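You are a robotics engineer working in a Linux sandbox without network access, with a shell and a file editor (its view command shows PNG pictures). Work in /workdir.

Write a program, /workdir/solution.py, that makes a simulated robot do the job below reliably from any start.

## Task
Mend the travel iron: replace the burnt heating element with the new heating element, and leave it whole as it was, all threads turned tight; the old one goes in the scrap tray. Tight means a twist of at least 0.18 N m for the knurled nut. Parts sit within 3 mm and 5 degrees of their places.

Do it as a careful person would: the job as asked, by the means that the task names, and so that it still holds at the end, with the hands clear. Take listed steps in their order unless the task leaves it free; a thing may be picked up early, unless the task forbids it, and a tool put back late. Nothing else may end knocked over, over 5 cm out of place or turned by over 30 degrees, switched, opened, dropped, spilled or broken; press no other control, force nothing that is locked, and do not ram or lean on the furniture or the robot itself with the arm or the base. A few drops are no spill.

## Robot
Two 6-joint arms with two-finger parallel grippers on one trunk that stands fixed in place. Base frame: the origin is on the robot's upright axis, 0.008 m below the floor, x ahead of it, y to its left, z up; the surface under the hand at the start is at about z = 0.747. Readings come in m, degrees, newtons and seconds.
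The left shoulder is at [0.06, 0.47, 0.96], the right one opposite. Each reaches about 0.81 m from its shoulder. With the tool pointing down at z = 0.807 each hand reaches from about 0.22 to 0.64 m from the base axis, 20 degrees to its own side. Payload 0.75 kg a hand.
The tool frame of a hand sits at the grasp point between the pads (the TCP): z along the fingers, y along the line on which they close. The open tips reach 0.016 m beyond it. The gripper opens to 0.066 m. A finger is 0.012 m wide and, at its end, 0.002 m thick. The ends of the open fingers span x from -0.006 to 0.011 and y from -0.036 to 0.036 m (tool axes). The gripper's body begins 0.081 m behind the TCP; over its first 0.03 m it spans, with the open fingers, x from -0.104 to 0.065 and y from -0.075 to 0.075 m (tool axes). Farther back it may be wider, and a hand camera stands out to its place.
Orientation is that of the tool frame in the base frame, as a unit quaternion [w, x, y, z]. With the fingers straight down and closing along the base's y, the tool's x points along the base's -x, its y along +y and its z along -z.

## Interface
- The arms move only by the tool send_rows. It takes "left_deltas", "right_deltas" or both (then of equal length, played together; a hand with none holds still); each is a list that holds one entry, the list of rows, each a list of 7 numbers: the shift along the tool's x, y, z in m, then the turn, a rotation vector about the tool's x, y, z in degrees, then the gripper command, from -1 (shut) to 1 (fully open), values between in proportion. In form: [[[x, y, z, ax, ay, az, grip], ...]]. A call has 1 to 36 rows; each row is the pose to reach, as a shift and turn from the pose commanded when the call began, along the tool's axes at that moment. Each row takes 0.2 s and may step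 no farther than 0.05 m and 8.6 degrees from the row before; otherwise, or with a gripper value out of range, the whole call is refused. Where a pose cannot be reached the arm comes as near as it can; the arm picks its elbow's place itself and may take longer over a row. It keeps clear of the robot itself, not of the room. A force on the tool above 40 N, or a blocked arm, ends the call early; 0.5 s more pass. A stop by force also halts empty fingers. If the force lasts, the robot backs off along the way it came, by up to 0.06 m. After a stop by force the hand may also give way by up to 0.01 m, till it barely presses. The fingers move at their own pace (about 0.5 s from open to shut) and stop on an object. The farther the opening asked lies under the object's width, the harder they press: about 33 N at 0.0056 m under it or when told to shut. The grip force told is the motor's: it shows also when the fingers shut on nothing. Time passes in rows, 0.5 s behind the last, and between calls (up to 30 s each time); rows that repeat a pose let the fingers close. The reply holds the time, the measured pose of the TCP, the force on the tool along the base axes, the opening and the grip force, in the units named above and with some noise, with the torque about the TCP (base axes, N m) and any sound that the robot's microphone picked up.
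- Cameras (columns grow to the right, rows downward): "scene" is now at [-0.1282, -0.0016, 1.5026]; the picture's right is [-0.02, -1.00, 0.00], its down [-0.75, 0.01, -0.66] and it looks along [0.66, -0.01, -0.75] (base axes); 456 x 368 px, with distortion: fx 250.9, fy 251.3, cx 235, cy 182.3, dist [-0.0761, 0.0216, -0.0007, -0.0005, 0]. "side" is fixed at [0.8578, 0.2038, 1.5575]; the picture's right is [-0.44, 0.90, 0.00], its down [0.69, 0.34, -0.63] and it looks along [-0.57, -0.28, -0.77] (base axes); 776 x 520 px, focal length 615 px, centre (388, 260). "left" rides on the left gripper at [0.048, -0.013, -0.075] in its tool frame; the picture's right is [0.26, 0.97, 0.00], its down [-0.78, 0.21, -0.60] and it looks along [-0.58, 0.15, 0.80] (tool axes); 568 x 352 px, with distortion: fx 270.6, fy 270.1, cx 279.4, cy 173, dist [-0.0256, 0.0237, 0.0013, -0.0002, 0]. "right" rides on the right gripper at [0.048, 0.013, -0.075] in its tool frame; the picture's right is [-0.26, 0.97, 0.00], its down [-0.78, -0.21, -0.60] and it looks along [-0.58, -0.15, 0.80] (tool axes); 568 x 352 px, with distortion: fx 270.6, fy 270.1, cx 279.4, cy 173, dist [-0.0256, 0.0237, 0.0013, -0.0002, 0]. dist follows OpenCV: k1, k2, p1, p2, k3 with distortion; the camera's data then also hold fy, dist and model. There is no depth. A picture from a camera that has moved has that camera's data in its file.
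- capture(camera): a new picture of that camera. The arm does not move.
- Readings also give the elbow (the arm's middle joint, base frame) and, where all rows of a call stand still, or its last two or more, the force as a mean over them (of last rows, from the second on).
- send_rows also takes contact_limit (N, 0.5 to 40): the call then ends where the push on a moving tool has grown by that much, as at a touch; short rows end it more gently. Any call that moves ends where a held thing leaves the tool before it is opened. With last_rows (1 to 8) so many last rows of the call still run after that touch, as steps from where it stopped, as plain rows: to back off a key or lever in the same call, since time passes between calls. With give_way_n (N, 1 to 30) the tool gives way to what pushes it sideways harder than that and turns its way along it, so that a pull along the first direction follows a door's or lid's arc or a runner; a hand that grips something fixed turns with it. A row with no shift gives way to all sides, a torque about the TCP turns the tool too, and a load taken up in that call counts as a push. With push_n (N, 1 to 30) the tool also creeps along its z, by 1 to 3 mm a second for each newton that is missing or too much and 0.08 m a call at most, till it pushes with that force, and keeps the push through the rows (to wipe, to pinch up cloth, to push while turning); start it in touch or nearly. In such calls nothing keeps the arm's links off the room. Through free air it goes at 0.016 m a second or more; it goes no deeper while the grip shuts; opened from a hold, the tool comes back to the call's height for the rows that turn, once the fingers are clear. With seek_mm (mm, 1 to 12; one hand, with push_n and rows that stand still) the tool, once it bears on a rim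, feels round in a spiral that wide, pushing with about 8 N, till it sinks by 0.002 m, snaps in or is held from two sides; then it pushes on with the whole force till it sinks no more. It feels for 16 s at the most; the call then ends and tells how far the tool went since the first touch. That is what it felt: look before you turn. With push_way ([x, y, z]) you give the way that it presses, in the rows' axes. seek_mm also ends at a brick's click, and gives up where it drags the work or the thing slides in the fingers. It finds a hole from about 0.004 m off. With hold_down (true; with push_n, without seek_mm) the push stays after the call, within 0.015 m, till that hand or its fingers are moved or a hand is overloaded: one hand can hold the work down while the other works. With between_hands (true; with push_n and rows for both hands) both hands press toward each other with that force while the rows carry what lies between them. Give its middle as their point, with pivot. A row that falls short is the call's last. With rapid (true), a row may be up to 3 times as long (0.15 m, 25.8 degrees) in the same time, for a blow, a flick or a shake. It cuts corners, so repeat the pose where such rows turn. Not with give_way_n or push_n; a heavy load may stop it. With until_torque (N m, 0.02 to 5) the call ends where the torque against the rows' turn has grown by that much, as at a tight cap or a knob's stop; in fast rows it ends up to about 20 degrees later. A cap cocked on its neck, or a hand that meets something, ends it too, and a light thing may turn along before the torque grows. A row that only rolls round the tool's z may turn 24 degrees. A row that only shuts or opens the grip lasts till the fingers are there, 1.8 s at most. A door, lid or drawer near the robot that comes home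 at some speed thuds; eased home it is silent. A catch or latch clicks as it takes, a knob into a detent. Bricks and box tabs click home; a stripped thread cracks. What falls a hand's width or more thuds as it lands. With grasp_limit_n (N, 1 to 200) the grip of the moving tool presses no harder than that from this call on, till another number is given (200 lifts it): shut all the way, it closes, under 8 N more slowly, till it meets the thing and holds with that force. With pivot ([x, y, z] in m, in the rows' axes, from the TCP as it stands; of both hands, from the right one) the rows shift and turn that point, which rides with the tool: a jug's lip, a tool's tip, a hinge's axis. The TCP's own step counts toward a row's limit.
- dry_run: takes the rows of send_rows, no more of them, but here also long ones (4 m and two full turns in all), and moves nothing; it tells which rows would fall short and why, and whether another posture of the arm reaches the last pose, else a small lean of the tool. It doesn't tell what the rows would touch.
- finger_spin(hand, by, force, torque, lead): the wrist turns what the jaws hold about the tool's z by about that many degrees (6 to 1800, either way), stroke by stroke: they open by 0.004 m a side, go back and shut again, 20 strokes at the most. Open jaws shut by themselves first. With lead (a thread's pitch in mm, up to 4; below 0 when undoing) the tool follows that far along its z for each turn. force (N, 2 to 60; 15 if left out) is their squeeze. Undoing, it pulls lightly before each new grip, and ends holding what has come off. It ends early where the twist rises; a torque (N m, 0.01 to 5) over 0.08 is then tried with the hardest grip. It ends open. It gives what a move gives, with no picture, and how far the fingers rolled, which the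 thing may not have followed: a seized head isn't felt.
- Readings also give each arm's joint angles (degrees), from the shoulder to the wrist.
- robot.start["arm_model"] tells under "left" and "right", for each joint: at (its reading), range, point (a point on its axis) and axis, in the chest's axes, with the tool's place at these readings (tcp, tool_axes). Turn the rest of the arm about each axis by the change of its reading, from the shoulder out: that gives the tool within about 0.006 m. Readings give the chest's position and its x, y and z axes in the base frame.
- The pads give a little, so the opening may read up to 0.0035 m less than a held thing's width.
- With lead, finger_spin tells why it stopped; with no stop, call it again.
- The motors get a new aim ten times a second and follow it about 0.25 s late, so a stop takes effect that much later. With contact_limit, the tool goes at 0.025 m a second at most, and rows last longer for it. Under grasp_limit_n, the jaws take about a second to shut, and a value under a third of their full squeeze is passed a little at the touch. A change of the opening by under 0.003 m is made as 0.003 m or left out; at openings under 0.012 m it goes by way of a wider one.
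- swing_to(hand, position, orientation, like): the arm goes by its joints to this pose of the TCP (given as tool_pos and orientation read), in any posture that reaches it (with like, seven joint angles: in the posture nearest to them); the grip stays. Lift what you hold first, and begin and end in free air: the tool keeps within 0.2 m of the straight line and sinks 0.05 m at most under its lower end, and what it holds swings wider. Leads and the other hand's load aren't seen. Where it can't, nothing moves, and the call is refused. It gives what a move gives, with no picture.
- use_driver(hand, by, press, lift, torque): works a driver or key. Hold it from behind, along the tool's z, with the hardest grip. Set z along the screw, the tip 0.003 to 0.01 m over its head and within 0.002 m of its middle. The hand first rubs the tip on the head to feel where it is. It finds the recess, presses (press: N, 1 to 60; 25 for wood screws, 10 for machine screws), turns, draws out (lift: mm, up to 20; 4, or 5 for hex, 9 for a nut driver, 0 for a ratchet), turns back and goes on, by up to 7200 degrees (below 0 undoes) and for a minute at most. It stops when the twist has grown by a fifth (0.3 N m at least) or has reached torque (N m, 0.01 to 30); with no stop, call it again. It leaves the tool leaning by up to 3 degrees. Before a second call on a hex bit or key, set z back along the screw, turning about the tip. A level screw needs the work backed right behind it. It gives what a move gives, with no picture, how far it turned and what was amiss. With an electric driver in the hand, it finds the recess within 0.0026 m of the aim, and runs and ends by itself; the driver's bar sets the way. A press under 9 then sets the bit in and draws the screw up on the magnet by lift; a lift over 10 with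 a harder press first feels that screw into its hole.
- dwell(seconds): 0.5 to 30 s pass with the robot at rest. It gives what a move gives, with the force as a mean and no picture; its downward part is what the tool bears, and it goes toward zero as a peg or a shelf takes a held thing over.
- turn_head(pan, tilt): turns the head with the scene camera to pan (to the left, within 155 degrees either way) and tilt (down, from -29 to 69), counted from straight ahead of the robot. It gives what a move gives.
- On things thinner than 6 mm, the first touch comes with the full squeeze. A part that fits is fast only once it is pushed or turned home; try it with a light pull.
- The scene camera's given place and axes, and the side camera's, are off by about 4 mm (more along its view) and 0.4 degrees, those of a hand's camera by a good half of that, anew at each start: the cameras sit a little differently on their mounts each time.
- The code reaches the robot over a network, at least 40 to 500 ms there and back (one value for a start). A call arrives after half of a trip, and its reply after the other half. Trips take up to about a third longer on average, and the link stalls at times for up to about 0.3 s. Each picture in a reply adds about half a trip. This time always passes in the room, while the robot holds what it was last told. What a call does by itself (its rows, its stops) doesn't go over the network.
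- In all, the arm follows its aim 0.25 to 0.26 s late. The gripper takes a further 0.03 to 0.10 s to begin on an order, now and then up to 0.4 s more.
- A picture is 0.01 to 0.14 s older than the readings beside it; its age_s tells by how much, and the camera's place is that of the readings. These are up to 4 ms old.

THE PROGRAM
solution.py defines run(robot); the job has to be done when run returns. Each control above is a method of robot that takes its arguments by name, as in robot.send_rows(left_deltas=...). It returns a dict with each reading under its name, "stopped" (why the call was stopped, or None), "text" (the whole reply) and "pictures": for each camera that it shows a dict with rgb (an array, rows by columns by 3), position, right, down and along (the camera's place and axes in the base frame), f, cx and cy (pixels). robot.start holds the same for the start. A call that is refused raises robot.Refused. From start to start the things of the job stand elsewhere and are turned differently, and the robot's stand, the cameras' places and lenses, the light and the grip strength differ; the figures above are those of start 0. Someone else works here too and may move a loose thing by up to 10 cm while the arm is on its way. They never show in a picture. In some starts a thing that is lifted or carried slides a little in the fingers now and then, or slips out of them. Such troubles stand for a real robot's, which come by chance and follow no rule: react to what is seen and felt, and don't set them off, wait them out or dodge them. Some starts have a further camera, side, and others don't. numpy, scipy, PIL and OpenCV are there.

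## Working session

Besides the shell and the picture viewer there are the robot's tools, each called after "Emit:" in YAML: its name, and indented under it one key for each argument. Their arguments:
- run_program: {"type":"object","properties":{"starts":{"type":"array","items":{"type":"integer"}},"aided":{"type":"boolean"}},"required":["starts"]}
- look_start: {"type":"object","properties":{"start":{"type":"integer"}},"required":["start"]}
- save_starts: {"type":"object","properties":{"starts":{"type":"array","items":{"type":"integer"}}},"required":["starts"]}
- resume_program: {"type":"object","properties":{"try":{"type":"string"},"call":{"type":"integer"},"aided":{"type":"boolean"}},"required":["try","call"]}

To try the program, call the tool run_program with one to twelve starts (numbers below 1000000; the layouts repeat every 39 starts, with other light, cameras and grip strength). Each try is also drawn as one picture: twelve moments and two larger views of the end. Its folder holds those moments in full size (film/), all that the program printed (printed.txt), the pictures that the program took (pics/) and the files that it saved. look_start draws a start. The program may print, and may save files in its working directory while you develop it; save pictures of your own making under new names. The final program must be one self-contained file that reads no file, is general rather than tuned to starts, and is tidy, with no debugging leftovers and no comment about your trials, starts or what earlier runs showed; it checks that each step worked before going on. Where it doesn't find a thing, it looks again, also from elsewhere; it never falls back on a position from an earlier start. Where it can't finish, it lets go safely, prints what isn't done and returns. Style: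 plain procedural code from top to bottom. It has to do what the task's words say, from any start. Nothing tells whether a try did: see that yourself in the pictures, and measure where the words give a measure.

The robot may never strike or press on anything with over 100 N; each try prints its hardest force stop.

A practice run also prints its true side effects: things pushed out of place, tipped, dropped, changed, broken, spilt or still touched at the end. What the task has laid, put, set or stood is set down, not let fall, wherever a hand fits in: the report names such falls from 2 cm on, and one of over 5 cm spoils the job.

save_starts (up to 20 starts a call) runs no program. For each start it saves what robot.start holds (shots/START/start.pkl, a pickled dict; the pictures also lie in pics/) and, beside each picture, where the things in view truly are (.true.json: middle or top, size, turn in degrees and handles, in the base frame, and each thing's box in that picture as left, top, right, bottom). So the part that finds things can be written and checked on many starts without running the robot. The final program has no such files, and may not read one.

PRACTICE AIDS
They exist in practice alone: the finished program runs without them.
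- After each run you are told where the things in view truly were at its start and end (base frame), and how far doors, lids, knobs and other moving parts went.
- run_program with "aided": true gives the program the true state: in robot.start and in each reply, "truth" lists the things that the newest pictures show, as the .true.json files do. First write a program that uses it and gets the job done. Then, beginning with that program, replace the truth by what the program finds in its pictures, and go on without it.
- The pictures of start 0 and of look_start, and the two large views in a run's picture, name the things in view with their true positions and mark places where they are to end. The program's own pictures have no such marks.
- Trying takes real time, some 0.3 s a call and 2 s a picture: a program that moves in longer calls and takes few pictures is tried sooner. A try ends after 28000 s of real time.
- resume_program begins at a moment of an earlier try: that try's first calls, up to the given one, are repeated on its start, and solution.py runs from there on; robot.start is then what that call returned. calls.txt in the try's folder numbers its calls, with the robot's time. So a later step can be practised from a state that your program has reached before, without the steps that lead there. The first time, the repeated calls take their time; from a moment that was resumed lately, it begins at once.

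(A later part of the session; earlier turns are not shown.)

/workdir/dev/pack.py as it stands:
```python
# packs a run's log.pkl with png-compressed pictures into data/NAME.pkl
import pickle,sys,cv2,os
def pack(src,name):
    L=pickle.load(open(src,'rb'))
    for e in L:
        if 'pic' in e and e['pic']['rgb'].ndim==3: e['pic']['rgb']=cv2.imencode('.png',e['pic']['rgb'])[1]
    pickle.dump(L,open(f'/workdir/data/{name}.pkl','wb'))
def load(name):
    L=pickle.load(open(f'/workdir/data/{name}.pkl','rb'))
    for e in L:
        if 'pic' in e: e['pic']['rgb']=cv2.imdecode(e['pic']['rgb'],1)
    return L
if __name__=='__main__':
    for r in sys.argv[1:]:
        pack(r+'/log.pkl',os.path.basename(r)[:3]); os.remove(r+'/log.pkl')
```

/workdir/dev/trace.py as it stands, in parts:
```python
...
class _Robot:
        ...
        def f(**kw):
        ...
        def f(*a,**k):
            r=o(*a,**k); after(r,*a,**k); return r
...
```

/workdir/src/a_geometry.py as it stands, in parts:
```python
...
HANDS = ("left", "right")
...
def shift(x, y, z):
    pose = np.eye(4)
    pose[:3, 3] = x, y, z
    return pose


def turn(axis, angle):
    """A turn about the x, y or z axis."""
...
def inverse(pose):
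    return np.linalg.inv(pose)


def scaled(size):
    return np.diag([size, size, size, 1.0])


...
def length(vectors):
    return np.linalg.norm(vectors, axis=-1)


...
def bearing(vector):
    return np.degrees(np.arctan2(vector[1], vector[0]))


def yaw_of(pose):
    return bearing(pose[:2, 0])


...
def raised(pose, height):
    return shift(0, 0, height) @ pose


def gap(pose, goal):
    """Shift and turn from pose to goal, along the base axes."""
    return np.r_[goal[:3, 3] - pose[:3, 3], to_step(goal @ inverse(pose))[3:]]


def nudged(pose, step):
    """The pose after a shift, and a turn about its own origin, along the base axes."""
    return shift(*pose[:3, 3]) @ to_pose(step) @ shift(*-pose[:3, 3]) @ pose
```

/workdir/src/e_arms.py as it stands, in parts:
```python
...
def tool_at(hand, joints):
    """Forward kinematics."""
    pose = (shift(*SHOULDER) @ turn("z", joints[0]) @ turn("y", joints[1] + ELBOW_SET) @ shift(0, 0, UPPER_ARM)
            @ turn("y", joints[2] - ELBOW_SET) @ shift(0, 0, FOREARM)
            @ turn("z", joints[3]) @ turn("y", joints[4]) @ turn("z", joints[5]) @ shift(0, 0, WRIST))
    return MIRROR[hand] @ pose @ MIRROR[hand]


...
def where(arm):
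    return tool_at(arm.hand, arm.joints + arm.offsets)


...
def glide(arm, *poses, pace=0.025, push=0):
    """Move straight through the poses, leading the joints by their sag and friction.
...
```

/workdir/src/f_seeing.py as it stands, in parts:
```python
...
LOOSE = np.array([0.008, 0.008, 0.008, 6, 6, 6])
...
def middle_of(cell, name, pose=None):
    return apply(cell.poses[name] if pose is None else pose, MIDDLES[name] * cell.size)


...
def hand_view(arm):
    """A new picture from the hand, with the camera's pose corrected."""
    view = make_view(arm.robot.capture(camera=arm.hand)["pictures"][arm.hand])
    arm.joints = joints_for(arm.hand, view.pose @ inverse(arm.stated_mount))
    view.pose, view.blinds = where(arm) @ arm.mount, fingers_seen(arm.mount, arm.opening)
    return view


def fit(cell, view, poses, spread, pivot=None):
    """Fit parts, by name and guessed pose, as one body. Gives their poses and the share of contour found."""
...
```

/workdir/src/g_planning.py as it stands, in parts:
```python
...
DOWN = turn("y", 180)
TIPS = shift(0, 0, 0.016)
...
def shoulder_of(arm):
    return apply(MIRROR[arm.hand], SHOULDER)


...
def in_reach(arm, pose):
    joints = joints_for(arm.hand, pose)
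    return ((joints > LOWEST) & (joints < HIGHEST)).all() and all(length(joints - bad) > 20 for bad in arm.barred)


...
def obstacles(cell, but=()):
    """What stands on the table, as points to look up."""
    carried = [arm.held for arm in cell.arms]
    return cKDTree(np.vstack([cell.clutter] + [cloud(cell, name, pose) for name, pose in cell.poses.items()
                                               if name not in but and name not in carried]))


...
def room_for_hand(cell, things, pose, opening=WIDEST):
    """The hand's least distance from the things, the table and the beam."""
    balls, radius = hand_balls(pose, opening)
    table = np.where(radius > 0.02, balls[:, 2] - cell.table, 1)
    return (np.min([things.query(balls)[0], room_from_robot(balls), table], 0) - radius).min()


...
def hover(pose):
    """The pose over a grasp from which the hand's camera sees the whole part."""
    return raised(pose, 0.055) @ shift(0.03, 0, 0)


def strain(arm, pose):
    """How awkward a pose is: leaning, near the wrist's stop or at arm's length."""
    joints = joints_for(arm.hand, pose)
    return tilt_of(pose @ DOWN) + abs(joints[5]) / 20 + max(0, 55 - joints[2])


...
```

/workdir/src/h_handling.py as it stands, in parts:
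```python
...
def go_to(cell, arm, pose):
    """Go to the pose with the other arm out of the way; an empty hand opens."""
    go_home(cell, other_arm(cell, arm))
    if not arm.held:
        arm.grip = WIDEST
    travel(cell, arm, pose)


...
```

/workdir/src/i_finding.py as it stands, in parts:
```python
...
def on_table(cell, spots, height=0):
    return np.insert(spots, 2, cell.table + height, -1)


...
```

```bash
cd /workdir && cp -r src old/src4 && cat dev/build.py && cat > dev/x_touch.py <<'E'
_fo=fit_offsets
_X=dict(touch=[])
def fit_offsets(cell,s):
    _X.update(size=cell.size,table=cell.table,sole=cell.poses['sole'],sight=[(a.hand,j,p) for a,j,p in s],mount={a.hand:a.mount for a in cell.arms},stated={a.hand:a.stated_mount for a in cell.arms})
    _fo(cell,s)
def feel(cell,name):
    iron=middle_of(cell,'sole')
    for arm in cell.arms:
      for near in (iron,(iron + shoulder_of(arm) + [0.33, 0, 0]) / 2):
        things=obstacles(cell)
        spots=cell.bare[np.argsort(length(cell.bare-near[:2]))]
        for spot in spots[cell.taken.query(spots)[0]>0.025]:
            pose=shift(*on_table(cell,spot))@turn('z',bearing(iron[:2]-spot))@DOWN@inverse(TIPS)
            if in_reach(arm,pose) and in_reach(arm,hover(pose)) and strain(arm,pose)<10 and room_for_hand(cell,things,pose,0)>0.02: break
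        go_to(cell,arm,raised(pose,0.12)); arm.grip=0.006
        glide(arm,raised(pose,0.02)); glide(arm,raised(pose,0.006),pace=0.004)
        T=dict(hand=arm.hand,steps=[],pics=[])
        for z in [4,2,0,-2,-4,-6,-8,-10,-12,-15,-18]:
            glide(arm,raised(pose,z/1000),pace=0.002)
            T['steps'].append((z,arm.joints,arm.force,gap(pose,where(arm))))
            if z in(4,-10,-18) and near is iron:
                v=hand_view(arm); poses={n:cell.poses[n] for n in cell.stack}
                for _ in range(2): poses,share=fit(cell,v,poses,LOOSE)
                T['pics'].append((z,arm.joints,inverse(v.pose)@poses['sole'],cell.size,share))
        _X['touch'].append(T)
        glide(arm,raised(pose,0.12))
    _pk.dump(_X,open('x.pkl','wb'))
STEPS=STEPS[:3]+(('feel',feel,'sole'),)
E
python3 dev/build.py dev/x_touch.py dev/trace.py
```

```text
# build.py [extra files] [resume=RUN:CALL[:endstep]]
import glob,sys,pickle,zlib,base64
s=''.join(open(f).read() for f in sorted(glob.glob('/workdir/src/*.py')))
for a in sys.argv[1:]:
    if a.startswith('resume='):
        r,n,*e=a[7:].split(':'); st=pickle.load(open(f'/workdir/runs/{r}/states.pkl','rb'))[int(n)]
        s+='\n_RESUME=(%s,%r,%s)\n'%(n,base64.b64encode(zlib.compress(st)),e[0] if e else None)
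for f in sys.argv[1:]:
    if not f.startswith('resume='): s+='\n'+open(f).read()
open('/workdir/solution.py','w').write(s.rstrip()+'\n')
compile(s,'solution.py','exec'); print(len(s.splitlines()),'lines')
import dis,builtins
code=compile(s,'solution.py','exec'); stored={i.argval for i in dis.get_instructions(code) if i.opname=='STORE_NAME'}; used=set()
def walk(c):
    used.update(i.argval for i in dis.get_instructions(c) if i.opname in('LOAD_GLOBAL','LOAD_NAME'))
    for k in c.co_consts:
        if hasattr(k,'co_code'): walk(k)
walk(code); print('undefined',used-stored-set(dir(builtins))-{'_RESUME'},'unused',stored-used-{'run','__doc__'})
1641 lines
undefined set() unused set()
```

Emit:
run_program:
  starts: [4,5,7,11,12,14,15,16]
  aided: true

```text
start 4: the program ran to its end; ended at 509 s after 300 calls; force stops 7, the hardest at 40 N; side effects: none; picture: runs/031_start4/film.png
truly, at the start (base frame, m): travel iron sole plate middle [0.501, -0.196, 0.774], turned -16.0 degrees; new heating element middle [0.41, -0.344, 0.764], turned 5.0 degrees; travel iron hood middle [0.501, -0.196, 0.775], turned -16.0 degrees; knurled nut middle [0.485, -0.192, 0.795], turned 109.0 degrees; travel iron handle middle [0.489, -0.193, 0.82], turned -16.0 degrees; scrap top [0.495, 0.039, 0.752], turned -68.0 degrees; scrap tray middle [0.495, 0.039, 0.753], turned -68.0 degrees; spares tray middle [0.335, -0.435, 0.753], turned -93.0 degrees
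truly, at the end (base frame, m): travel iron sole plate middle [0.501, -0.196, 0.774], turned -16.0 degrees; new heating element middle [0.41, -0.344, 0.764], turned 5.0 degrees; travel iron hood middle [0.501, -0.196, 0.775], turned -16.0 degrees; knurled nut middle [0.485, -0.192, 0.795], turned 109.0 degrees; travel iron handle middle [0.489, -0.193, 0.82], turned -16.0 degrees; scrap top [0.495, 0.039, 0.752], turned -68.0 degrees; spares tray middle [0.335, -0.435, 0.753], turned -93.0 degrees
While feel: stopped in row 3 (left hand): the force on the tool passed its limit at 40 N (the readings are from after the stop); the commanded pose is now the measured one
While feel: stopped in row 3 (left hand): the force on the tool passed its limit at 40 N (the readings are from after the stop); the commanded pose is now the measured one
While feel: stopped in row 3 (left hand): the force on the tool passed its limit at 40 N (the readings are from after the stop); the commanded pose is now the measured one
While feel: stopped in row 3 (left hand): the force on the tool passed its limit at 40 N (the readings are from after the stop); the commanded pose is now the measured one
While feel: stopped in row 3 (left hand): the force on the tool passed its limit at 40 N (the readings are from after the stop); the commanded pose is now the measured one
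While feel: stopped in row 2 (right hand): the force on the tool passed its limit at 40 N (the readings are from after the stop); the commanded pose is now the measured one
While feel: stopped in row 2 (left hand): the force on the tool passed its limit at 40 N (the readings are from after the stop); the commanded pose is now the measured one
Not done: feel

start 5: the program ran to its end; ended at 436 s after 249 calls; force stops 7, the hardest at 41 N; side effects: none; picture: runs/031_start5/film.png
truly, at the start (base frame, m): travel iron sole plate middle [0.346, 0.022, 0.767], turned -139.0 degrees; new heating element middle [0.396, -0.266, 0.757], turned -51.0 degrees; travel iron hood middle [0.346, 0.022, 0.768], turned -139.0 degrees; knurled nut middle [0.359, 0.033, 0.788], turned -13.0 degrees; travel iron handle middle [0.355, 0.03, 0.812], turned -139.0 degrees; scrap top [0.502, 0.298, 0.746], turned -137.0 degrees; spares tray middle [0.336, -0.29, 0.746], turned -77.0 degrees; scrap tray middle [0.502, 0.298, 0.746], turned -137.0 degrees
truly, at the end (base frame, m): travel iron sole plate middle [0.346, 0.022, 0.767], turned -139.0 degrees; new heating element middle [0.396, -0.266, 0.757], turned -51.0 degrees; travel iron hood middle [0.346, 0.022, 0.768], turned -139.0 degrees; knurled nut middle [0.359, 0.033, 0.788], turned -13.0 degrees; travel iron handle middle [0.355, 0.03, 0.812], turned -139.0 degrees; scrap top [0.502, 0.298, 0.746], turned -137.0 degrees; spares tray middle [0.336, -0.29, 0.746], turned -77.0 degrees
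While feel: stopped in row 2 (left hand): the force on the tool passed its limit at 41 N (the readings are from after the stop); the commanded pose is now the measured one
While feel: stopped in row 3 (left hand): the force on the tool passed its limit at 40 N (the readings are from after the stop); the commanded pose is now the measured one
While feel: stopped in row 3 (left hand): the force on the tool passed its limit at 40 N (the readings are from after the stop); the commanded pose is now the measured one
While feel: stopped in row 3 (left hand): the force on the tool passed its limit at 40 N (the readings are from after the stop); the commanded pose is now the measured one
While feel: stopped in row 3 (left hand): the force on the tool passed its limit at 40 N (the readings are from after the stop); the commanded pose is now the measured one
While feel: stopped in row 3 (left hand): the force on the tool passed its limit at 40 N (the readings are from after the stop); the commanded pose is now the measured one
While feel: stopped in row 3 (left hand): the force on the tool passed its limit at 40 N (the readings are from after the stop); the commanded pose is now the measured one
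Not done: feel

start 7: the program ran to its end; ended at 416 s after 256 calls; force stops 7, the hardest at 40 N; side effects: none; picture: runs/031_start7/film.png
truly, at the start (base frame, m): travel iron sole plate middle [0.33, 0.107, 0.761], turned -113.0 degrees; new heating element middle [0.329, -0.096, 0.755], turned 56.0 degrees; travel iron hood middle [0.33, 0.107, 0.761], turned -113.0 degrees; knurled nut middle [0.337, 0.122, 0.78], turned 157.0 degrees; travel iron handle middle [0.335, 0.118, 0.804], turned -113.0 degrees; scrap top [0.305, 0.431, 0.74], turned -106.0 degrees; spares tray middle [0.355, -0.118, 0.741], turned -85.0 degrees; scrap tray middle [0.305, 0.431, 0.74], turned -106.0 degrees
truly, at the end (base frame, m): travel iron sole plate middle [0.33, 0.107, 0.761], turned -113.0 degrees; new heating element middle [0.329, -0.096, 0.755], turned 56.0 degrees; travel iron hood middle [0.33, 0.107, 0.761], turned -113.0 degrees; knurled nut middle [0.337, 0.122, 0.78], turned 157.0 degrees; travel iron handle middle [0.335, 0.118, 0.804], turned -113.0 degrees; scrap top [0.305, 0.431, 0.74], turned -106.0 degrees; scrap tray middle [0.305, 0.431, 0.74], turned -106.0 degrees; small orange t-shirt middle [0.428, 0.761, 0.769], its own corners (two of the hem, then the upper outer ends) [[0.348, 0.733, 0.74], [0.412, 0.762, 0.74], [0.488, 0.665, 0.739], [0.359, 0.825, 0.739]], the middle of its top edge [0.507, 0.746, 0.743], 19% lying open; ironing tub middle [0.512, 0.762, 0.775], turned -81.0 degrees; small orange t-shirt middle [0.599, 0.774, 0.769], its own corners (two of the hem, then the upper outer ends) [[0.572, 0.761, 0.74], [0.599, 0.756, 0.739], [0.676, 0.7, 0.739], [0.571, 0.871, 0.74]], the middle of its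 top edge [0.637, 0.809, 0.74], 20% lying open
While feel: stopped in row 3 (left hand): the force on the tool passed its limit at 40 N (the readings are from after the stop); the commanded pose is now the measured one
While feel: stopped in row 3 (left hand): the force on the tool passed its limit at 40 N (the readings are from after the stop); the commanded pose is now the measured one
While feel: stopped in row 3 (left hand): the force on the tool passed its limit at 40 N (the readings are from after the stop); the commanded pose is now the measured one
While feel: stopped in row 3 (left hand): the force on the tool passed its limit at 40 N (the readings are from after the stop); the commanded pose is now the measured one
While feel: stopped in row 3 (left hand): the force on the tool passed its limit at 40 N (the readings are from after the stop); the commanded pose is now the measured one
While feel: stopped in row 2 (left hand): the force on the tool passed its limit at 40 N (the readings are from after the stop); the commanded pose is now the measured one
While feel: stopped in row 3 (left hand): the force on the tool passed its limit at 40 N (the readings are from after the stop); the commanded pose is now the measured one
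Not done: feel

start 11: the program ran to its end; ended at 472 s after 284 calls; force stops 7, the hardest at 43 N; side effects: none; picture: runs/031_start11/film.png
truly, at the start (base frame, m): travel iron sole plate middle [0.329, 0.021, 0.758], turned -71.0 degrees; new heating element middle [0.441, -0.238, 0.747], turned 50.0 degrees; travel iron hood middle [0.329, 0.021, 0.758], turned -71.0 degrees; knurled nut middle [0.324, 0.037, 0.777], turned 80.0 degrees; travel iron handle middle [0.325, 0.033, 0.802], turned -71.0 degrees; scrap top [0.416, 0.298, 0.737], turned -117.0 degrees; scrap tray middle [0.416, 0.298, 0.737], turned -117.0 degrees; spares tray middle [0.365, -0.298, 0.737], turned -89.0 degrees
truly, at the end (base frame, m): travel iron sole plate middle [0.329, 0.021, 0.758], turned -71.0 degrees; new heating element middle [0.441, -0.238, 0.747], turned 50.0 degrees; travel iron hood middle [0.329, 0.021, 0.758], turned -71.0 degrees; knurled nut middle [0.324, 0.037, 0.777], turned 80.0 degrees; travel iron handle middle [0.325, 0.033, 0.802], turned -71.0 degrees; scrap top [0.416, 0.298, 0.737], turned -117.0 degrees; spares tray middle [0.365, -0.298, 0.737], turned -89.0 degrees; small orange t-shirt middle [0.617, 0.563, 0.765], its own corners (two of the hem, then the upper outer ends) [[0.534, 0.555, 0.737], [0.603, 0.567, 0.736], [0.653, 0.455, 0.735], [0.567, 0.641, 0.735]], the middle of its top edge [0.691, 0.53, 0.739], 20% lying open; scrap tray middle [0.416, 0.298, 0.737], turned -117.0 degrees
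While feel: stopped in row 3 (left hand): the force on the tool passed its limit at 40 N (the readings are from after the stop); the commanded pose is now the measured one
While feel: stopped in row 2 (left hand): the force on the tool passed its limit at 40 N (the readings are from after the stop); the commanded pose is now the measured one
While feel: stopped in row 3 (left hand): the force on the tool passed its limit at 40 N (the readings are from after the stop); the commanded pose is now the measured one
While feel: stopped in row 3 (left hand): the force on the tool passed its limit at 40 N (the readings are from after the stop); the commanded pose is now the measured one
While feel: stopped in row 3 (left hand): the force on the tool passed its limit at 43 N (the readings are from after the stop); the commanded pose is now the measured one
While feel: stopped in row 3 (left hand): the force on the tool passed its limit at 40 N (the readings are from after the stop); the commanded pose is now the measured one
While feel: stopped in row 2 (left hand): the force on the tool passed its limit at 40 N (the readings are from after the stop); the commanded pose is now the measured one
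Not done: feel

start 12: the program ran to its end; ended at 645 s after 329 calls; force stops 8, the hardest at 41 N; side effects: none; picture: runs/031_start12/film.png
truly, at the start (base frame, m): travel iron sole plate middle [0.427, 0.105, 0.767], turned -69.0 degrees; new heating element middle [0.407, -0.312, 0.76], turned -153.0 degrees; travel iron hood middle [0.427, 0.105, 0.768], turned -69.0 degrees; knurled nut middle [0.421, 0.12, 0.787], turned -168.0 degrees; travel iron handle middle [0.422, 0.116, 0.812], turned -69.0 degrees; scrap top [0.485, 0.328, 0.745], turned -105.0 degrees; scrap tray middle [0.485, 0.328, 0.746], turned -105.0 degrees; spares tray middle [0.446, -0.227, 0.747], turned -83.0 degrees
truly, at the end (base frame, m): travel iron sole plate middle [0.427, 0.105, 0.767], turned -69.0 degrees; new heating element middle [0.407, -0.312, 0.76], turned -153.0 degrees; travel iron hood middle [0.427, 0.105, 0.768], turned -69.0 degrees; knurled nut middle [0.421, 0.12, 0.787], turned -168.0 degrees; travel iron handle middle [0.422, 0.116, 0.812], turned -69.0 degrees; scrap top [0.49, 0.328, 0.745], turned -104.0 degrees; scrap tray middle [0.49, 0.328, 0.746], turned -104.0 degrees
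While feel: stopped in row 2 (left hand): the force on the tool passed its limit at 40 N (the readings are from after the stop); the commanded pose is now the measured one
While feel: stopped in row 3 (left hand): the force on the tool passed its limit at 40 N (the readings are from after the stop); the commanded pose is now the measured one
While feel: stopped in row 3 (left hand): the force on the tool passed its limit at 40 N (the readings are from after the stop); the commanded pose is now the measured one
While feel: stopped in row 3 (left hand): the force on the tool passed its limit at 40 N (the readings are from after the stop); the commanded pose is now the measured one
While feel: stopped in row 3 (left hand): the force on the tool passed its limit at 40 N (the readings are from after the stop); the commanded pose is now the measured one
While feel: stopped in row 3 (left hand): the force on the tool passed its limit at 40 N (the readings are from after the stop); the commanded pose is now the measured one
While feel: stopped in row 3 (left hand): the force on the tool passed its limit at 41 N (the readings are from after the stop); the commanded pose is now the measured one
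Not done: feel

start 14: the program ran to its end; ended at 291 s after 144 calls; force stops 0; side effects: none; picture: runs/031_start14/film.png
truly, at the start (base frame, m): travel iron sole plate middle [0.379, 0.026, 0.775], turned -140.0 degrees; new heating element middle [0.347, -0.232, 0.766], turned 116.0 degrees; travel iron hood middle [0.379, 0.026, 0.775], turned -140.0 degrees; knurled nut middle [0.392, 0.037, 0.795], turned -24.0 degrees; travel iron handle middle [0.388, 0.034, 0.819], turned -140.0 degrees; scrap top [0.442, 0.268, 0.753], turned -84.0 degrees; scrap tray middle [0.442, 0.268, 0.754], turned -84.0 degrees; spares tray middle [0.355, -0.296, 0.753], turned -117.0 degrees
truly, at the end (base frame, m): travel iron sole plate middle [0.379, 0.026, 0.775], turned -140.0 degrees; new heating element middle [0.347, -0.233, 0.766], turned 116.0 degrees; travel iron hood middle [0.379, 0.026, 0.775], turned -140.0 degrees; knurled nut middle [0.392, 0.037, 0.795], turned -24.0 degrees; travel iron handle middle [0.388, 0.034, 0.819], turned -140.0 degrees; scrap top [0.442, 0.268, 0.753], turned -84.0 degrees; spares tray middle [0.355, -0.297, 0.753], turned -117.0 degrees; scrap tray middle [0.442, 0.268, 0.754], turned -84.0 degrees
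The iron is mended.

start 15: the program ran to its end; ended at 328 s after 182 calls; force stops 1, the hardest at 40 N; side effects: none; picture: runs/031_start15/film.png
truly, at the start (base frame, m): travel iron sole plate middle [0.345, -0.022, 0.761], turned -136.0 degrees; new heating element middle [0.302, -0.25, 0.752], turned 80.0 degrees; travel iron hood middle [0.345, -0.022, 0.762], turned -136.0 degrees; knurled nut middle [0.357, -0.01, 0.782], turned 48.0 degrees; travel iron handle middle [0.354, -0.013, 0.808], turned -136.0 degrees; scrap top [0.562, 0.244, 0.738], turned -92.0 degrees; spares tray middle [0.347, -0.3, 0.739], turned -113.0 degrees; scrap tray middle [0.562, 0.244, 0.739], turned -92.0 degrees
truly, at the end (base frame, m): travel iron sole plate middle [0.345, -0.022, 0.761], turned -136.0 degrees; new heating element middle [0.302, -0.25, 0.752], turned 80.0 degrees; travel iron hood middle [0.345, -0.022, 0.762], turned -136.0 degrees; knurled nut middle [0.357, -0.01, 0.782], turned 48.0 degrees; travel iron handle middle [0.354, -0.013, 0.808], turned -136.0 degrees; scrap top [0.562, 0.244, 0.738], turned -92.0 degrees; spares tray middle [0.347, -0.3, 0.739], turned -113.0 degrees
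While feel: stopped in row 3 (left hand): the force on the tool passed its limit at 40 N (the readings are from after the stop); the commanded pose is now the measured one
The iron is mended.

start 16: the program ran to its end; ended at 534 s after 326 calls; force stops 7, the hardest at 43 N; side effects: none; picture: runs/031_start16/film.png
truly, at the start (base frame, m): travel iron sole plate middle [0.384, 0.155, 0.771], turned -97.0 degrees; new heating element middle [0.333, -0.074, 0.762], turned 96.0 degrees; travel iron hood middle [0.384, 0.155, 0.772], turned -97.0 degrees; knurled nut middle [0.386, 0.172, 0.791], turned 75.0 degrees; travel iron handle middle [0.386, 0.167, 0.817], turned -97.0 degrees; scrap top [0.24, 0.377, 0.748], turned -113.0 degrees; spares tray middle [0.277, -0.123, 0.749], turned -89.0 degrees; scrap tray middle [0.24, 0.377, 0.749], turned -113.0 degrees; small orange t-shirt middle [0.47, 0.736, 0.778], its own corners (two of the hem, then the upper outer ends) [[0.388, 0.717, 0.749], [0.455, 0.738, 0.748], [0.52, 0.634, 0.747], [0.409, 0.807, 0.747]], the middle of its top edge [0.548, 0.713, 0.751], 20% lying open; ironing tub middle [0.555, 0.728, 0.781], turned -87.0 degrees
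truly, at the end (base frame, m): travel iron sole plate middle [0.384, 0.155, 0.771], turned -97.0 degrees; new heating element middle [0.333, -0.074, 0.762], turned 96.0 degrees; travel iron hood middle [0.384, 0.155, 0.772], turned -97.0 degrees; knurled nut middle [0.386, 0.172, 0.791], turned 75.0 degrees; travel iron handle middle [0.386, 0.167, 0.817], turned -97.0 degrees; scrap top [0.24, 0.377, 0.748], turned -113.0 degrees; small orange t-shirt middle [0.47, 0.736, 0.778], its own corners (two of the hem, then the upper outer ends) [[0.388, 0.717, 0.749], [0.455, 0.738, 0.748], [0.52, 0.634, 0.747], [0.409, 0.807, 0.747]], the middle of its top edge [0.548, 0.713, 0.751], 20% lying open; scrap tray middle [0.24, 0.377, 0.749], turned -113.0 degrees; ironing tub middle [0.555, 0.728, 0.781], turned -87.0 degrees; small orange t-shirt middle [0.643, 0.731, 0.778], its own corners (two of the hem, then the upper outer ends) [[0.614, 0.72, 0.748], [0.641, 0.713, 0.748], [0.712, 0.649, 0.747], [0.625, 0.83, 0.748]], the middle of its top edge [0.685, 0.762, 0.749], 20% lying open
While feel: stopped in row 2 (left hand): the force on the tool passed its limit at 43 N (the readings are from after the stop); the commanded pose is now the measured one
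While feel: stopped in row 3 (left hand): the force on the tool passed its limit at 40 N (the readings are from after the stop); the commanded pose is now the measured one
While feel: stopped in row 3 (left hand): the force on the tool passed its limit at 40 N (the readings are from after the stop); the commanded pose is now the measured one
While feel: stopped in row 3 (left hand): the force on the tool passed its limit at 42 N (the readings are from after the stop); the commanded pose is now the measured one
While feel: stopped in row 3 (left hand): the force on the tool passed its limit at 40 N (the readings are from after the stop); the commanded pose is now the measured one
While feel: stopped in row 2 (left hand): the force on the tool passed its limit at 40 N (the readings are from after the stop); the commanded pose is now the measured one
While feel: stopped in row 3 (left hand): the force on the tool passed its limit at 40 N (the readings are from after the stop); the commanded pose is now the measured one
Not done: feel
```

```bash
cd /workdir && for s in 4 5 7 11 12 14 15 16; do r=runs/031_start$s; echo "== $s $(grep 'calib size' $r/trace.txt | cut -c1-40)"; awk '/STEP 3/{n++} n==1' $r/trace.txt | grep 'send_ l.*op[0-9]\.' | head -12 | sed 's/.*\[ *[-0-9.]* *[-0-9.]* *\([0-9.]*\) *\] q5.*F \[.*, \(.*\)\] Mz.*/\1(\2)/' | tr '\n' ' '; echo; done; python3 - <<'E'
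import pickle,numpy as np
np.set_printoptions(precision=1,suppress=True,linewidth=200)
for s in (14,15):
    X=pickle.load(open(f'/workdir/runs/031_start{s}/x.pkl','rb'))
    for T in X['touch']:
        print(s,T['hand'],' '.join('%d:%.1f(%.0f)'%(z,g[2]*1e3,f[2]) for z,j,f,g in T['steps']))
        for z,j,P,k,sh in T['pics']:
            tip=np.linalg.inv(X['mount'][T['hand']])@[0.004,0,0.016,1]; a=(np.linalg.inv(P)@tip)[:3]*1e3; c=np.linalg.inv(P)[2,3]*1e3
            print('   pic',z,'share %.2f'%sh,'tip',a,'cam z %.1f'%c,'k %.3f'%(k*(c-a[2])/c))
E
```

```text
== 4 46  calib size 0.9914 table 0.7470 [ 0.5
782.7(2.7) 767.9(2.5) 766.5(2.9) 765.1(3.4) 764.1(7.3) 764.1(8.7) 764.1(12.5) 764.(15.3) 764.(15.8) 764.(20.1) 764.(21.7) 764.(22.8) 
== 5 47  calib size 0.9551 table 0.7462 [ 0.8
782.3(3.5) 767.1(4.0) 765.1(2.8) 763.5(3.2) 761.2(4.1) 758.4(3.2) 756.1(3.4) 755.1(4.7) 755.1(9.9) 755.1(13.4) 755.1(18.5) 755.(28.6) 
== 7 46  calib size 0.9399 table 0.7340 [-0.7
770.5(3.3) 756.9(2.3) 754.3(2.6) 750.5(3.9) 749.6(4.9) 749.6(6.8) 749.5(9.2) 749.3(13.8) 749.2(16.8) 749.2(19.7) 749.1(22.6) 749.6(3.6) 
== 11 46  calib size 0.9479 table 0.7336 [ 0.8
768.1(2.6) 750.8(3.9) 749.5(4.3) 746.7(3.5) 746.2(3.6) 745.6(5.3) 745.5(8.9) 745.5(10.0) 745.6(11.5) 745.5(15.8) 745.5(20.1) 745.5(21.1) 
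== 12 46  calib size 0.9588 table 0.7433 [ 2. 
782.8(2.7) 766.4(2.5) 764.7(2.5) 763.(2.9) 761.3(2.7) 759.6(4.2) 759.5(6.4) 759.4(7.5) 759.3(12.1) 759.2(14.9) 758.9(18.4) 758.8(20.5) 
== 14 46  calib size 0.9412 table 0.7553 [-0.5
792.1(3.1) 777.3(3.2) 774.8(3.7) 772.7(3.5) 771.2(3.8) 768.8(3.9) 766.6(3.9) 765.2(3.0) 763.4(6.0) 763.4(8.5) 763.4(13.4) 763.4(21.2) 
== 15 45  calib size 0.9965 table 0.7401 [-2.4
772.9(3.7) 759.5(2.7) 756.9(3.8) 755.8(3.5) 753.(3.7) 750.9(2.1) 748.7(3.4) 747.(2.6) 746.7(6.3) 746.7(12.5) 746.6(15.4) 746.6(24.5) 
== 16 46  calib size 0.9752 table 0.7462 [-0.9
781.9(3.0) 766.4(3.3) 764.1(3.3) 762.(1.9) 759.8(3.1) 759.(3.3) 757.2(4.7) 757.2(5.4) 757.1(9.1) 757.(14.5) 756.9(14.8) 756.7(21.0) 
14 left 4:4.8(4) 2:2.7(4) 0:1.2(4) -2:-1.2(4) -4:-3.4(4) -6:-4.8(3) -8:-6.6(6) -10:-6.6(8) -12:-6.6(13) -15:-6.6(21) -18:-6.7(30)
   pic 4 share 0.70 tip [  24.3 -135.3   24.7] cam z 123.8 k 0.753
   pic -10 share 0.71 tip [  27.4 -142.    14.1] cam z 111.7 k 0.823
   pic -18 share 0.70 tip [  28.2 -141.6   14.1] cam z 111.8 k 0.823
14 left 4:4.6(4) 2:2.1(3) 0:0.9(3) -2:-0.5(4) -4:-2.9(4) -6:-4.6(4) -8:-6.5(3) -10:-7.2(10) -12:-7.2(15) -15:-7.3(24) -18:-7.5(33)
14 right 4:4.6(3) 2:2.0(3) 0:-0.1(3) -2:-0.8(4) -4:-3.5(3) -6:-5.8(4) -8:-5.8(7) -10:-5.9(10) -12:-5.9(13) -15:-5.9(17) -18:-5.9(20)
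   pic 4 share 0.59 tip [ 69.3 146.2  12. ] cam z 100.1 k 0.829
   pic -10 share 0.70 tip [ 48.7 136.8   3.8] cam z 96.7 k 0.904
   pic -18 share 0.69 tip [ 46.1 137.    3.6] cam z 96.3 k 0.906
14 right 4:5.2(4) 2:3.1(3) 0:1.0(3) -2:-2.0(3) -4:-3.5(4) -6:-5.6(4) -8:-6.2(8) -10:-6.2(9) -12:-6.3(12) -15:-6.3(20) -18:-6.6(28)
15 left 4:4.4(4) 2:3.3(4) 0:0.5(4) -2:-1.5(2) -4:-3.8(3) -6:-5.4(3) -8:-5.7(6) -10:-5.7(12) -12:-5.8(15) -15:-5.8(24) -18:-5.8(30)
   pic 4 share 0.49 tip [  -8.  -133.8   24.3] cam z 122.6 k 0.799
   pic -10 share 0.60 tip [  -4.3 -142.4    7.7] cam z 101.5 k 0.921
   pic -18 share 0.63 tip [  -3.6 -142.     7. ] cam z 100.7 k 0.927
15 left 4:5.0(4) 2:3.3(3) 0:1.0(3) -2:-1.4(3) -4:-4.0(4) -6:-5.7(5) -8:-5.8(8) -10:-5.8(15) -12:-5.8(22) -15:-5.8(28) -18:-5.9(33)
   pic 4 share 0.65 tip [  -9.4 -133.5   20.5] cam z 117.4 k 0.822
   pic -10 share 0.56 tip [  -5.2 -145.2    7.3] cam z 101.1 k 0.924
   pic -18 share 0.58 tip [  -5.5 -144.7    6.7] cam z 100.5 k 0.930
15 left 4:5.3(3) 2:3.6(3) 0:1.2(3) -2:-1.6(4) -4:-2.7(3) -6:-5.5(4) -8:-5.5(8) -10:-5.6(15) -12:-5.7(19) -15:-5.8(28) -18:-5.8(32)
15 right 4:5.0(3) 2:1.2(2) 0:-0.4(3) -2:-1.9(4) -4:-5.6(5) -6:-5.7(7) -8:-5.7(8) -10:-5.6(14) -12:-5.6(16) -15:-5.7(22) -18:-5.9(27)
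   pic 4 share 0.54 tip [ 33.  156.1  13.2] cam z 101.8 k 0.867
   pic -10 share 0.57 tip [ 22.8 142.3   5.3] cam z 99.3 k 0.943
   pic -18 share 0.56 tip [ 20.7 141.6   4.8] cam z 98.8 k 0.948
15 right 4:4.6(3) 2:3.3(3) 0:0.6(4) -2:-1.6(4) -4:-3.7(3) -6:-5.8(5) -8:-5.9(8) -10:-5.9(12) -12:-6.0(15) -15:-6.0(25) -18:-6.0(28)
```

```bash
cd /workdir && cat > dev/t_touch.py <<'E'
from lib import *
def solve(X,touches,sdt=0.0003,sdm=0):
    middle, guess = shift(0, 0, 0.04), X['sole']
    guess = shift(*guess[:2, 3], X['table']) @ turn("z", yaw_of(guess))
    def unpack(x):
        offsets = dict(zip(HANDS, x[:12].reshape(2, 6) * [1, 0.5, 0.7, 2, 2, 2.5]))
        return offsets, 1 + 0.06 * x[12], nudged(guess, [*x[13:16] * 0.015, 0, 0, x[16] * 10]),dict(zip(HANDS,x[17:].reshape(2,3)*sdm))
    def misses(x):
        offsets, growth, iron,m = unpack(x)
        return np.array([gap(iron @ middle, tool_at(h, joints + offsets[h]) @ shift(*m[h])@ X['mount'][h]
                             @ scaled(growth) @ seen @ scaled(1 / growth) @ middle)
                         for h, joints, seen in X['sight']]) / [0.0005, 0.0005, 0.0006, 0.25, 0.25, 0.25]
    def tm(x):
        offsets, growth, iron,m = unpack(x)
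        return np.array([((tool_at(h,j+offsets[h])@TIPS)[2,3]-iron[2,3]) for h,j in touches])
    x = least_squares(lambda x: np.r_[misses(x).ravel(), tm(x)/sdt, x], np.zeros(23), loss="soft_l1", f_scale=2).x
    o,g,iron,m=unpack(x)
    print('k %.4f table %.4f'%(X['size']*g,iron[2,3]),'rms %.2f max %.1f'%(np.sqrt((misses(x)**2).mean()),np.abs(misses(x)).max()),tm(x)*1e3,o['left'],o['right'],x[17:]*sdm*1e3)
np.set_printoptions(precision=1)
for s in sys.argv[1:]:
    X=pickle.load(open(f'/workdir/runs/{s}/x.pkl','rb'))
    T=[(t['hand'],t['steps'][8][1]) for t in X['touch']]
    print([gap(X['stated'][h],X['mount'][h])*[1e3,1e3,1e3,1,1,1] for h in HANDS])
    solve(X,T,1); solve(X,T[::2]); solve(X,T[::2],0.0001); solve(X,T[::2],0.0003,0.001); solve(X,T[:1],0.0001,0.001);solve(X,T[::2],1,0.002)
E
python3 dev/t_touch.py 031_start14 031_start15
```

```text
[array([ 3. , -1.3, -1.9,  0.1,  0.2, -0.3]), array([ 3.6, -2.4, -2. ,  0. ,  0.2,  0.1])]
k 0.9412 table 0.7553 rms 0.87 max 2.0 [-6.6 -7.2 -5.9 -6.3] [-0.5 -0.1 -0.1  0.5  0.8 -0.9] [ 0.7 -0.1 -0.3 -0.1 -1.3  1. ] [0. 0. 0. 0. 0. 0.]
k 0.9627 table 0.7486 rms 1.20 max 4.1 [-0.3 -0.1] [-0.7 -0.2  0.2  0.5  0.7 -1.1] [ 0.5 -0.1 -0.1 -0.1 -1.4  0.7] [0. 0. 0. 0. 0. 0.]
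k 0.9632 table 0.7481 rms 1.22 max 4.2 [-0. -0.] [-0.7 -0.2  0.3  0.5  0.6 -1.1] [ 0.5 -0.1 -0.1 -0.1 -1.4  0.7] [0. 0. 0. 0. 0. 0.]
k 0.9551 table 0.7488 rms 1.03 max 3.3 [-0.2 -0.1] [-0.7 -0.2  0.1  0.5  0.8 -1. ] [ 0.5 -0.1 -0.1 -0.1 -1.3  0.8] [-0.3 -0.   2.4 -0.   0.   2. ]
k 0.9521 table 0.7489 rms 1.00 max 3.0 [-0.] [-0.6 -0.3  0.1  0.5  0.8 -1.1] [ 0.6  0.1 -0.  -0.1 -1.6  0.9] [-0.3 -0.   3.4 -0.1  0.   0.8]
k 0.9408 table 0.7554 rms 0.84 max 2.1 [-7.5 -4.7] [-0.6 -0.1  0.1  0.5  0.6 -1. ] [ 0.5 -0.2 -0.4 -0.1 -1.1  0.8] [-1.  -0.3 -1.1 -0.4  0.3  1.4]
[array([ 0.8, -0.1, -0.7,  0.2,  0. ,  0.1]), array([ 2.3, -0.5, -2.4,  0.1,  0.2,  0.3])]
k 0.9965 table 0.7401 rms 0.95 max 3.2 [-5.8 -5.8 -5.7 -5.6 -6. ] [-2.4 -0.5 -0.1  4.7  2.3  0.6] [-0.  -0.4  0.2  1.1 -0.9  3.1] [0. 0. 0. 0. 0. 0.]
k 1.0162 table 0.7340 rms 1.20 max 3.6 [-0.2  0.  -0.2] [-2.6 -0.5  0.   4.7  2.3  0.5] [-0.3 -0.5  0.5  1.1 -1.   2.7] [0. 0. 0. 0. 0. 0.]
k 1.0177 table 0.7349 rms 1.21 max 3.6 [-0.  0. -0.] [-2.6 -0.5 -0.1  4.7  2.5  0.5] [-0.3 -0.6  0.4  1.1 -0.8  2.7] [0. 0. 0. 0. 0. 0.]
k 1.0096 table 0.7339 rms 1.06 max 3.4 [-0.2  0.  -0.1] [-2.5 -0.5  0.1  4.7  2.2  0.6] [-0.1 -0.4  0.2  1.1 -0.9  2.9] [ 0.3  0.4  1.6  0.5 -0.3  2.4]
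k 1.0077 table 0.7347 rms 1.05 max 3.4 [-0.] [-2.5 -0.7  0.1  4.7  2.3  0.5] [-0.1 -0.2  0.2  1.1 -1.   3. ] [ 0.3  0.5  2.4  0.4 -0.3  0.8]
k 0.9972 table 0.7400 rms 0.92 max 3.2 [-6.8 -6.6 -4.9] [-2.2 -0.4  0.   4.8  2.1  0.7] [ 0.1 -0.5 -0.   1.1 -0.7  3.3] [ 0.8  1.  -1.5  1.2 -0.7  1.3]
```

```bash
cd /workdir && cat > dev/moved.py <<'E'
import pickle,glob,sys,numpy as np,re
for r in sorted(sum((glob.glob('/workdir/runs/'+p+'*') for p in sys.argv[1:]),[])):
    try: L=pickle.load(open(r+'/log.pkl','rb'))
    except Exception: continue
    ev=[(int(l.split()[0]),' '.join(l.split()[1:])) for l in open(r+'/trace.txt') if re.match(r'\d+ (STEP|take_hold|lift|set_down|search|find_tray)',l)]
    last={}
    for e in L:
        for t in e['truth'] or []:
            n=t['name']
            if not any(w in n for w in('sole','tray')): continue
            c=np.array(t['centre'])
            if n in last and np.linalg.norm(c-last[n][1])>0.012:
                print(r[14:],n[-10:],last[n][0],e['n'],((c-last[n][1])*1e3).round(),t['yaw']-last[n][2],[x for k,x in ev if k<=e['n']][-2:])
            last[n]=(e['n'],c,t['yaw'])
E
python3 dev/moved.py 02 030
```

```text
029_start1 sole plate 458 475 [-7. 14.  0.] 4.0 ['lift left nut', 'search nut']
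029_start5 sole plate 194 202 [-11.   9.   0.] 1.0 ['STEP 4 take_off nut', 'STEP 4 take_off nut']
029_start5 sole plate 425 445 [-10.  -9.   0.] 0.0 ['lift right nut', 'STEP 10 tighten nut']
030_start11 sole plate 332 354 [  32. -162.   10.] 84.0 ['set_down right', 'set_down right']
030_start14 sole plate 100 110 [-27.  11.   0.] 4.0 ['set_down left', 'STEP 4 take_off nut']
030_start14 sole plate 406 418 [-1. 12.  0.] -1.0 ['STEP 10 tighten nut', 'STEP 10 tighten nut']
030_start14 sole plate 421 431 [-1. 15.  0.] -2.0 ['STEP 10 tighten nut', 'STEP 10 tighten nut']
030_start14 sole plate 431 465 [-14.  20.   0.] -4.0 ['STEP 11 put_on handle', 'take_hold left handle']
030_start16 sole plate 425 437 [18. 13.  0.] 1.0 ['lift left nut', 'STEP 10 tighten nut']
030_start18 sole plate 454 485 [-19. -13.   0.] -7.0 ['lift right nut', 'STEP 10 tighten nut']
030_start18 sole plate 499 509 [-13.  -5.   0.] 1.0 ['search sole', 'STEP 10 tighten nut']
```

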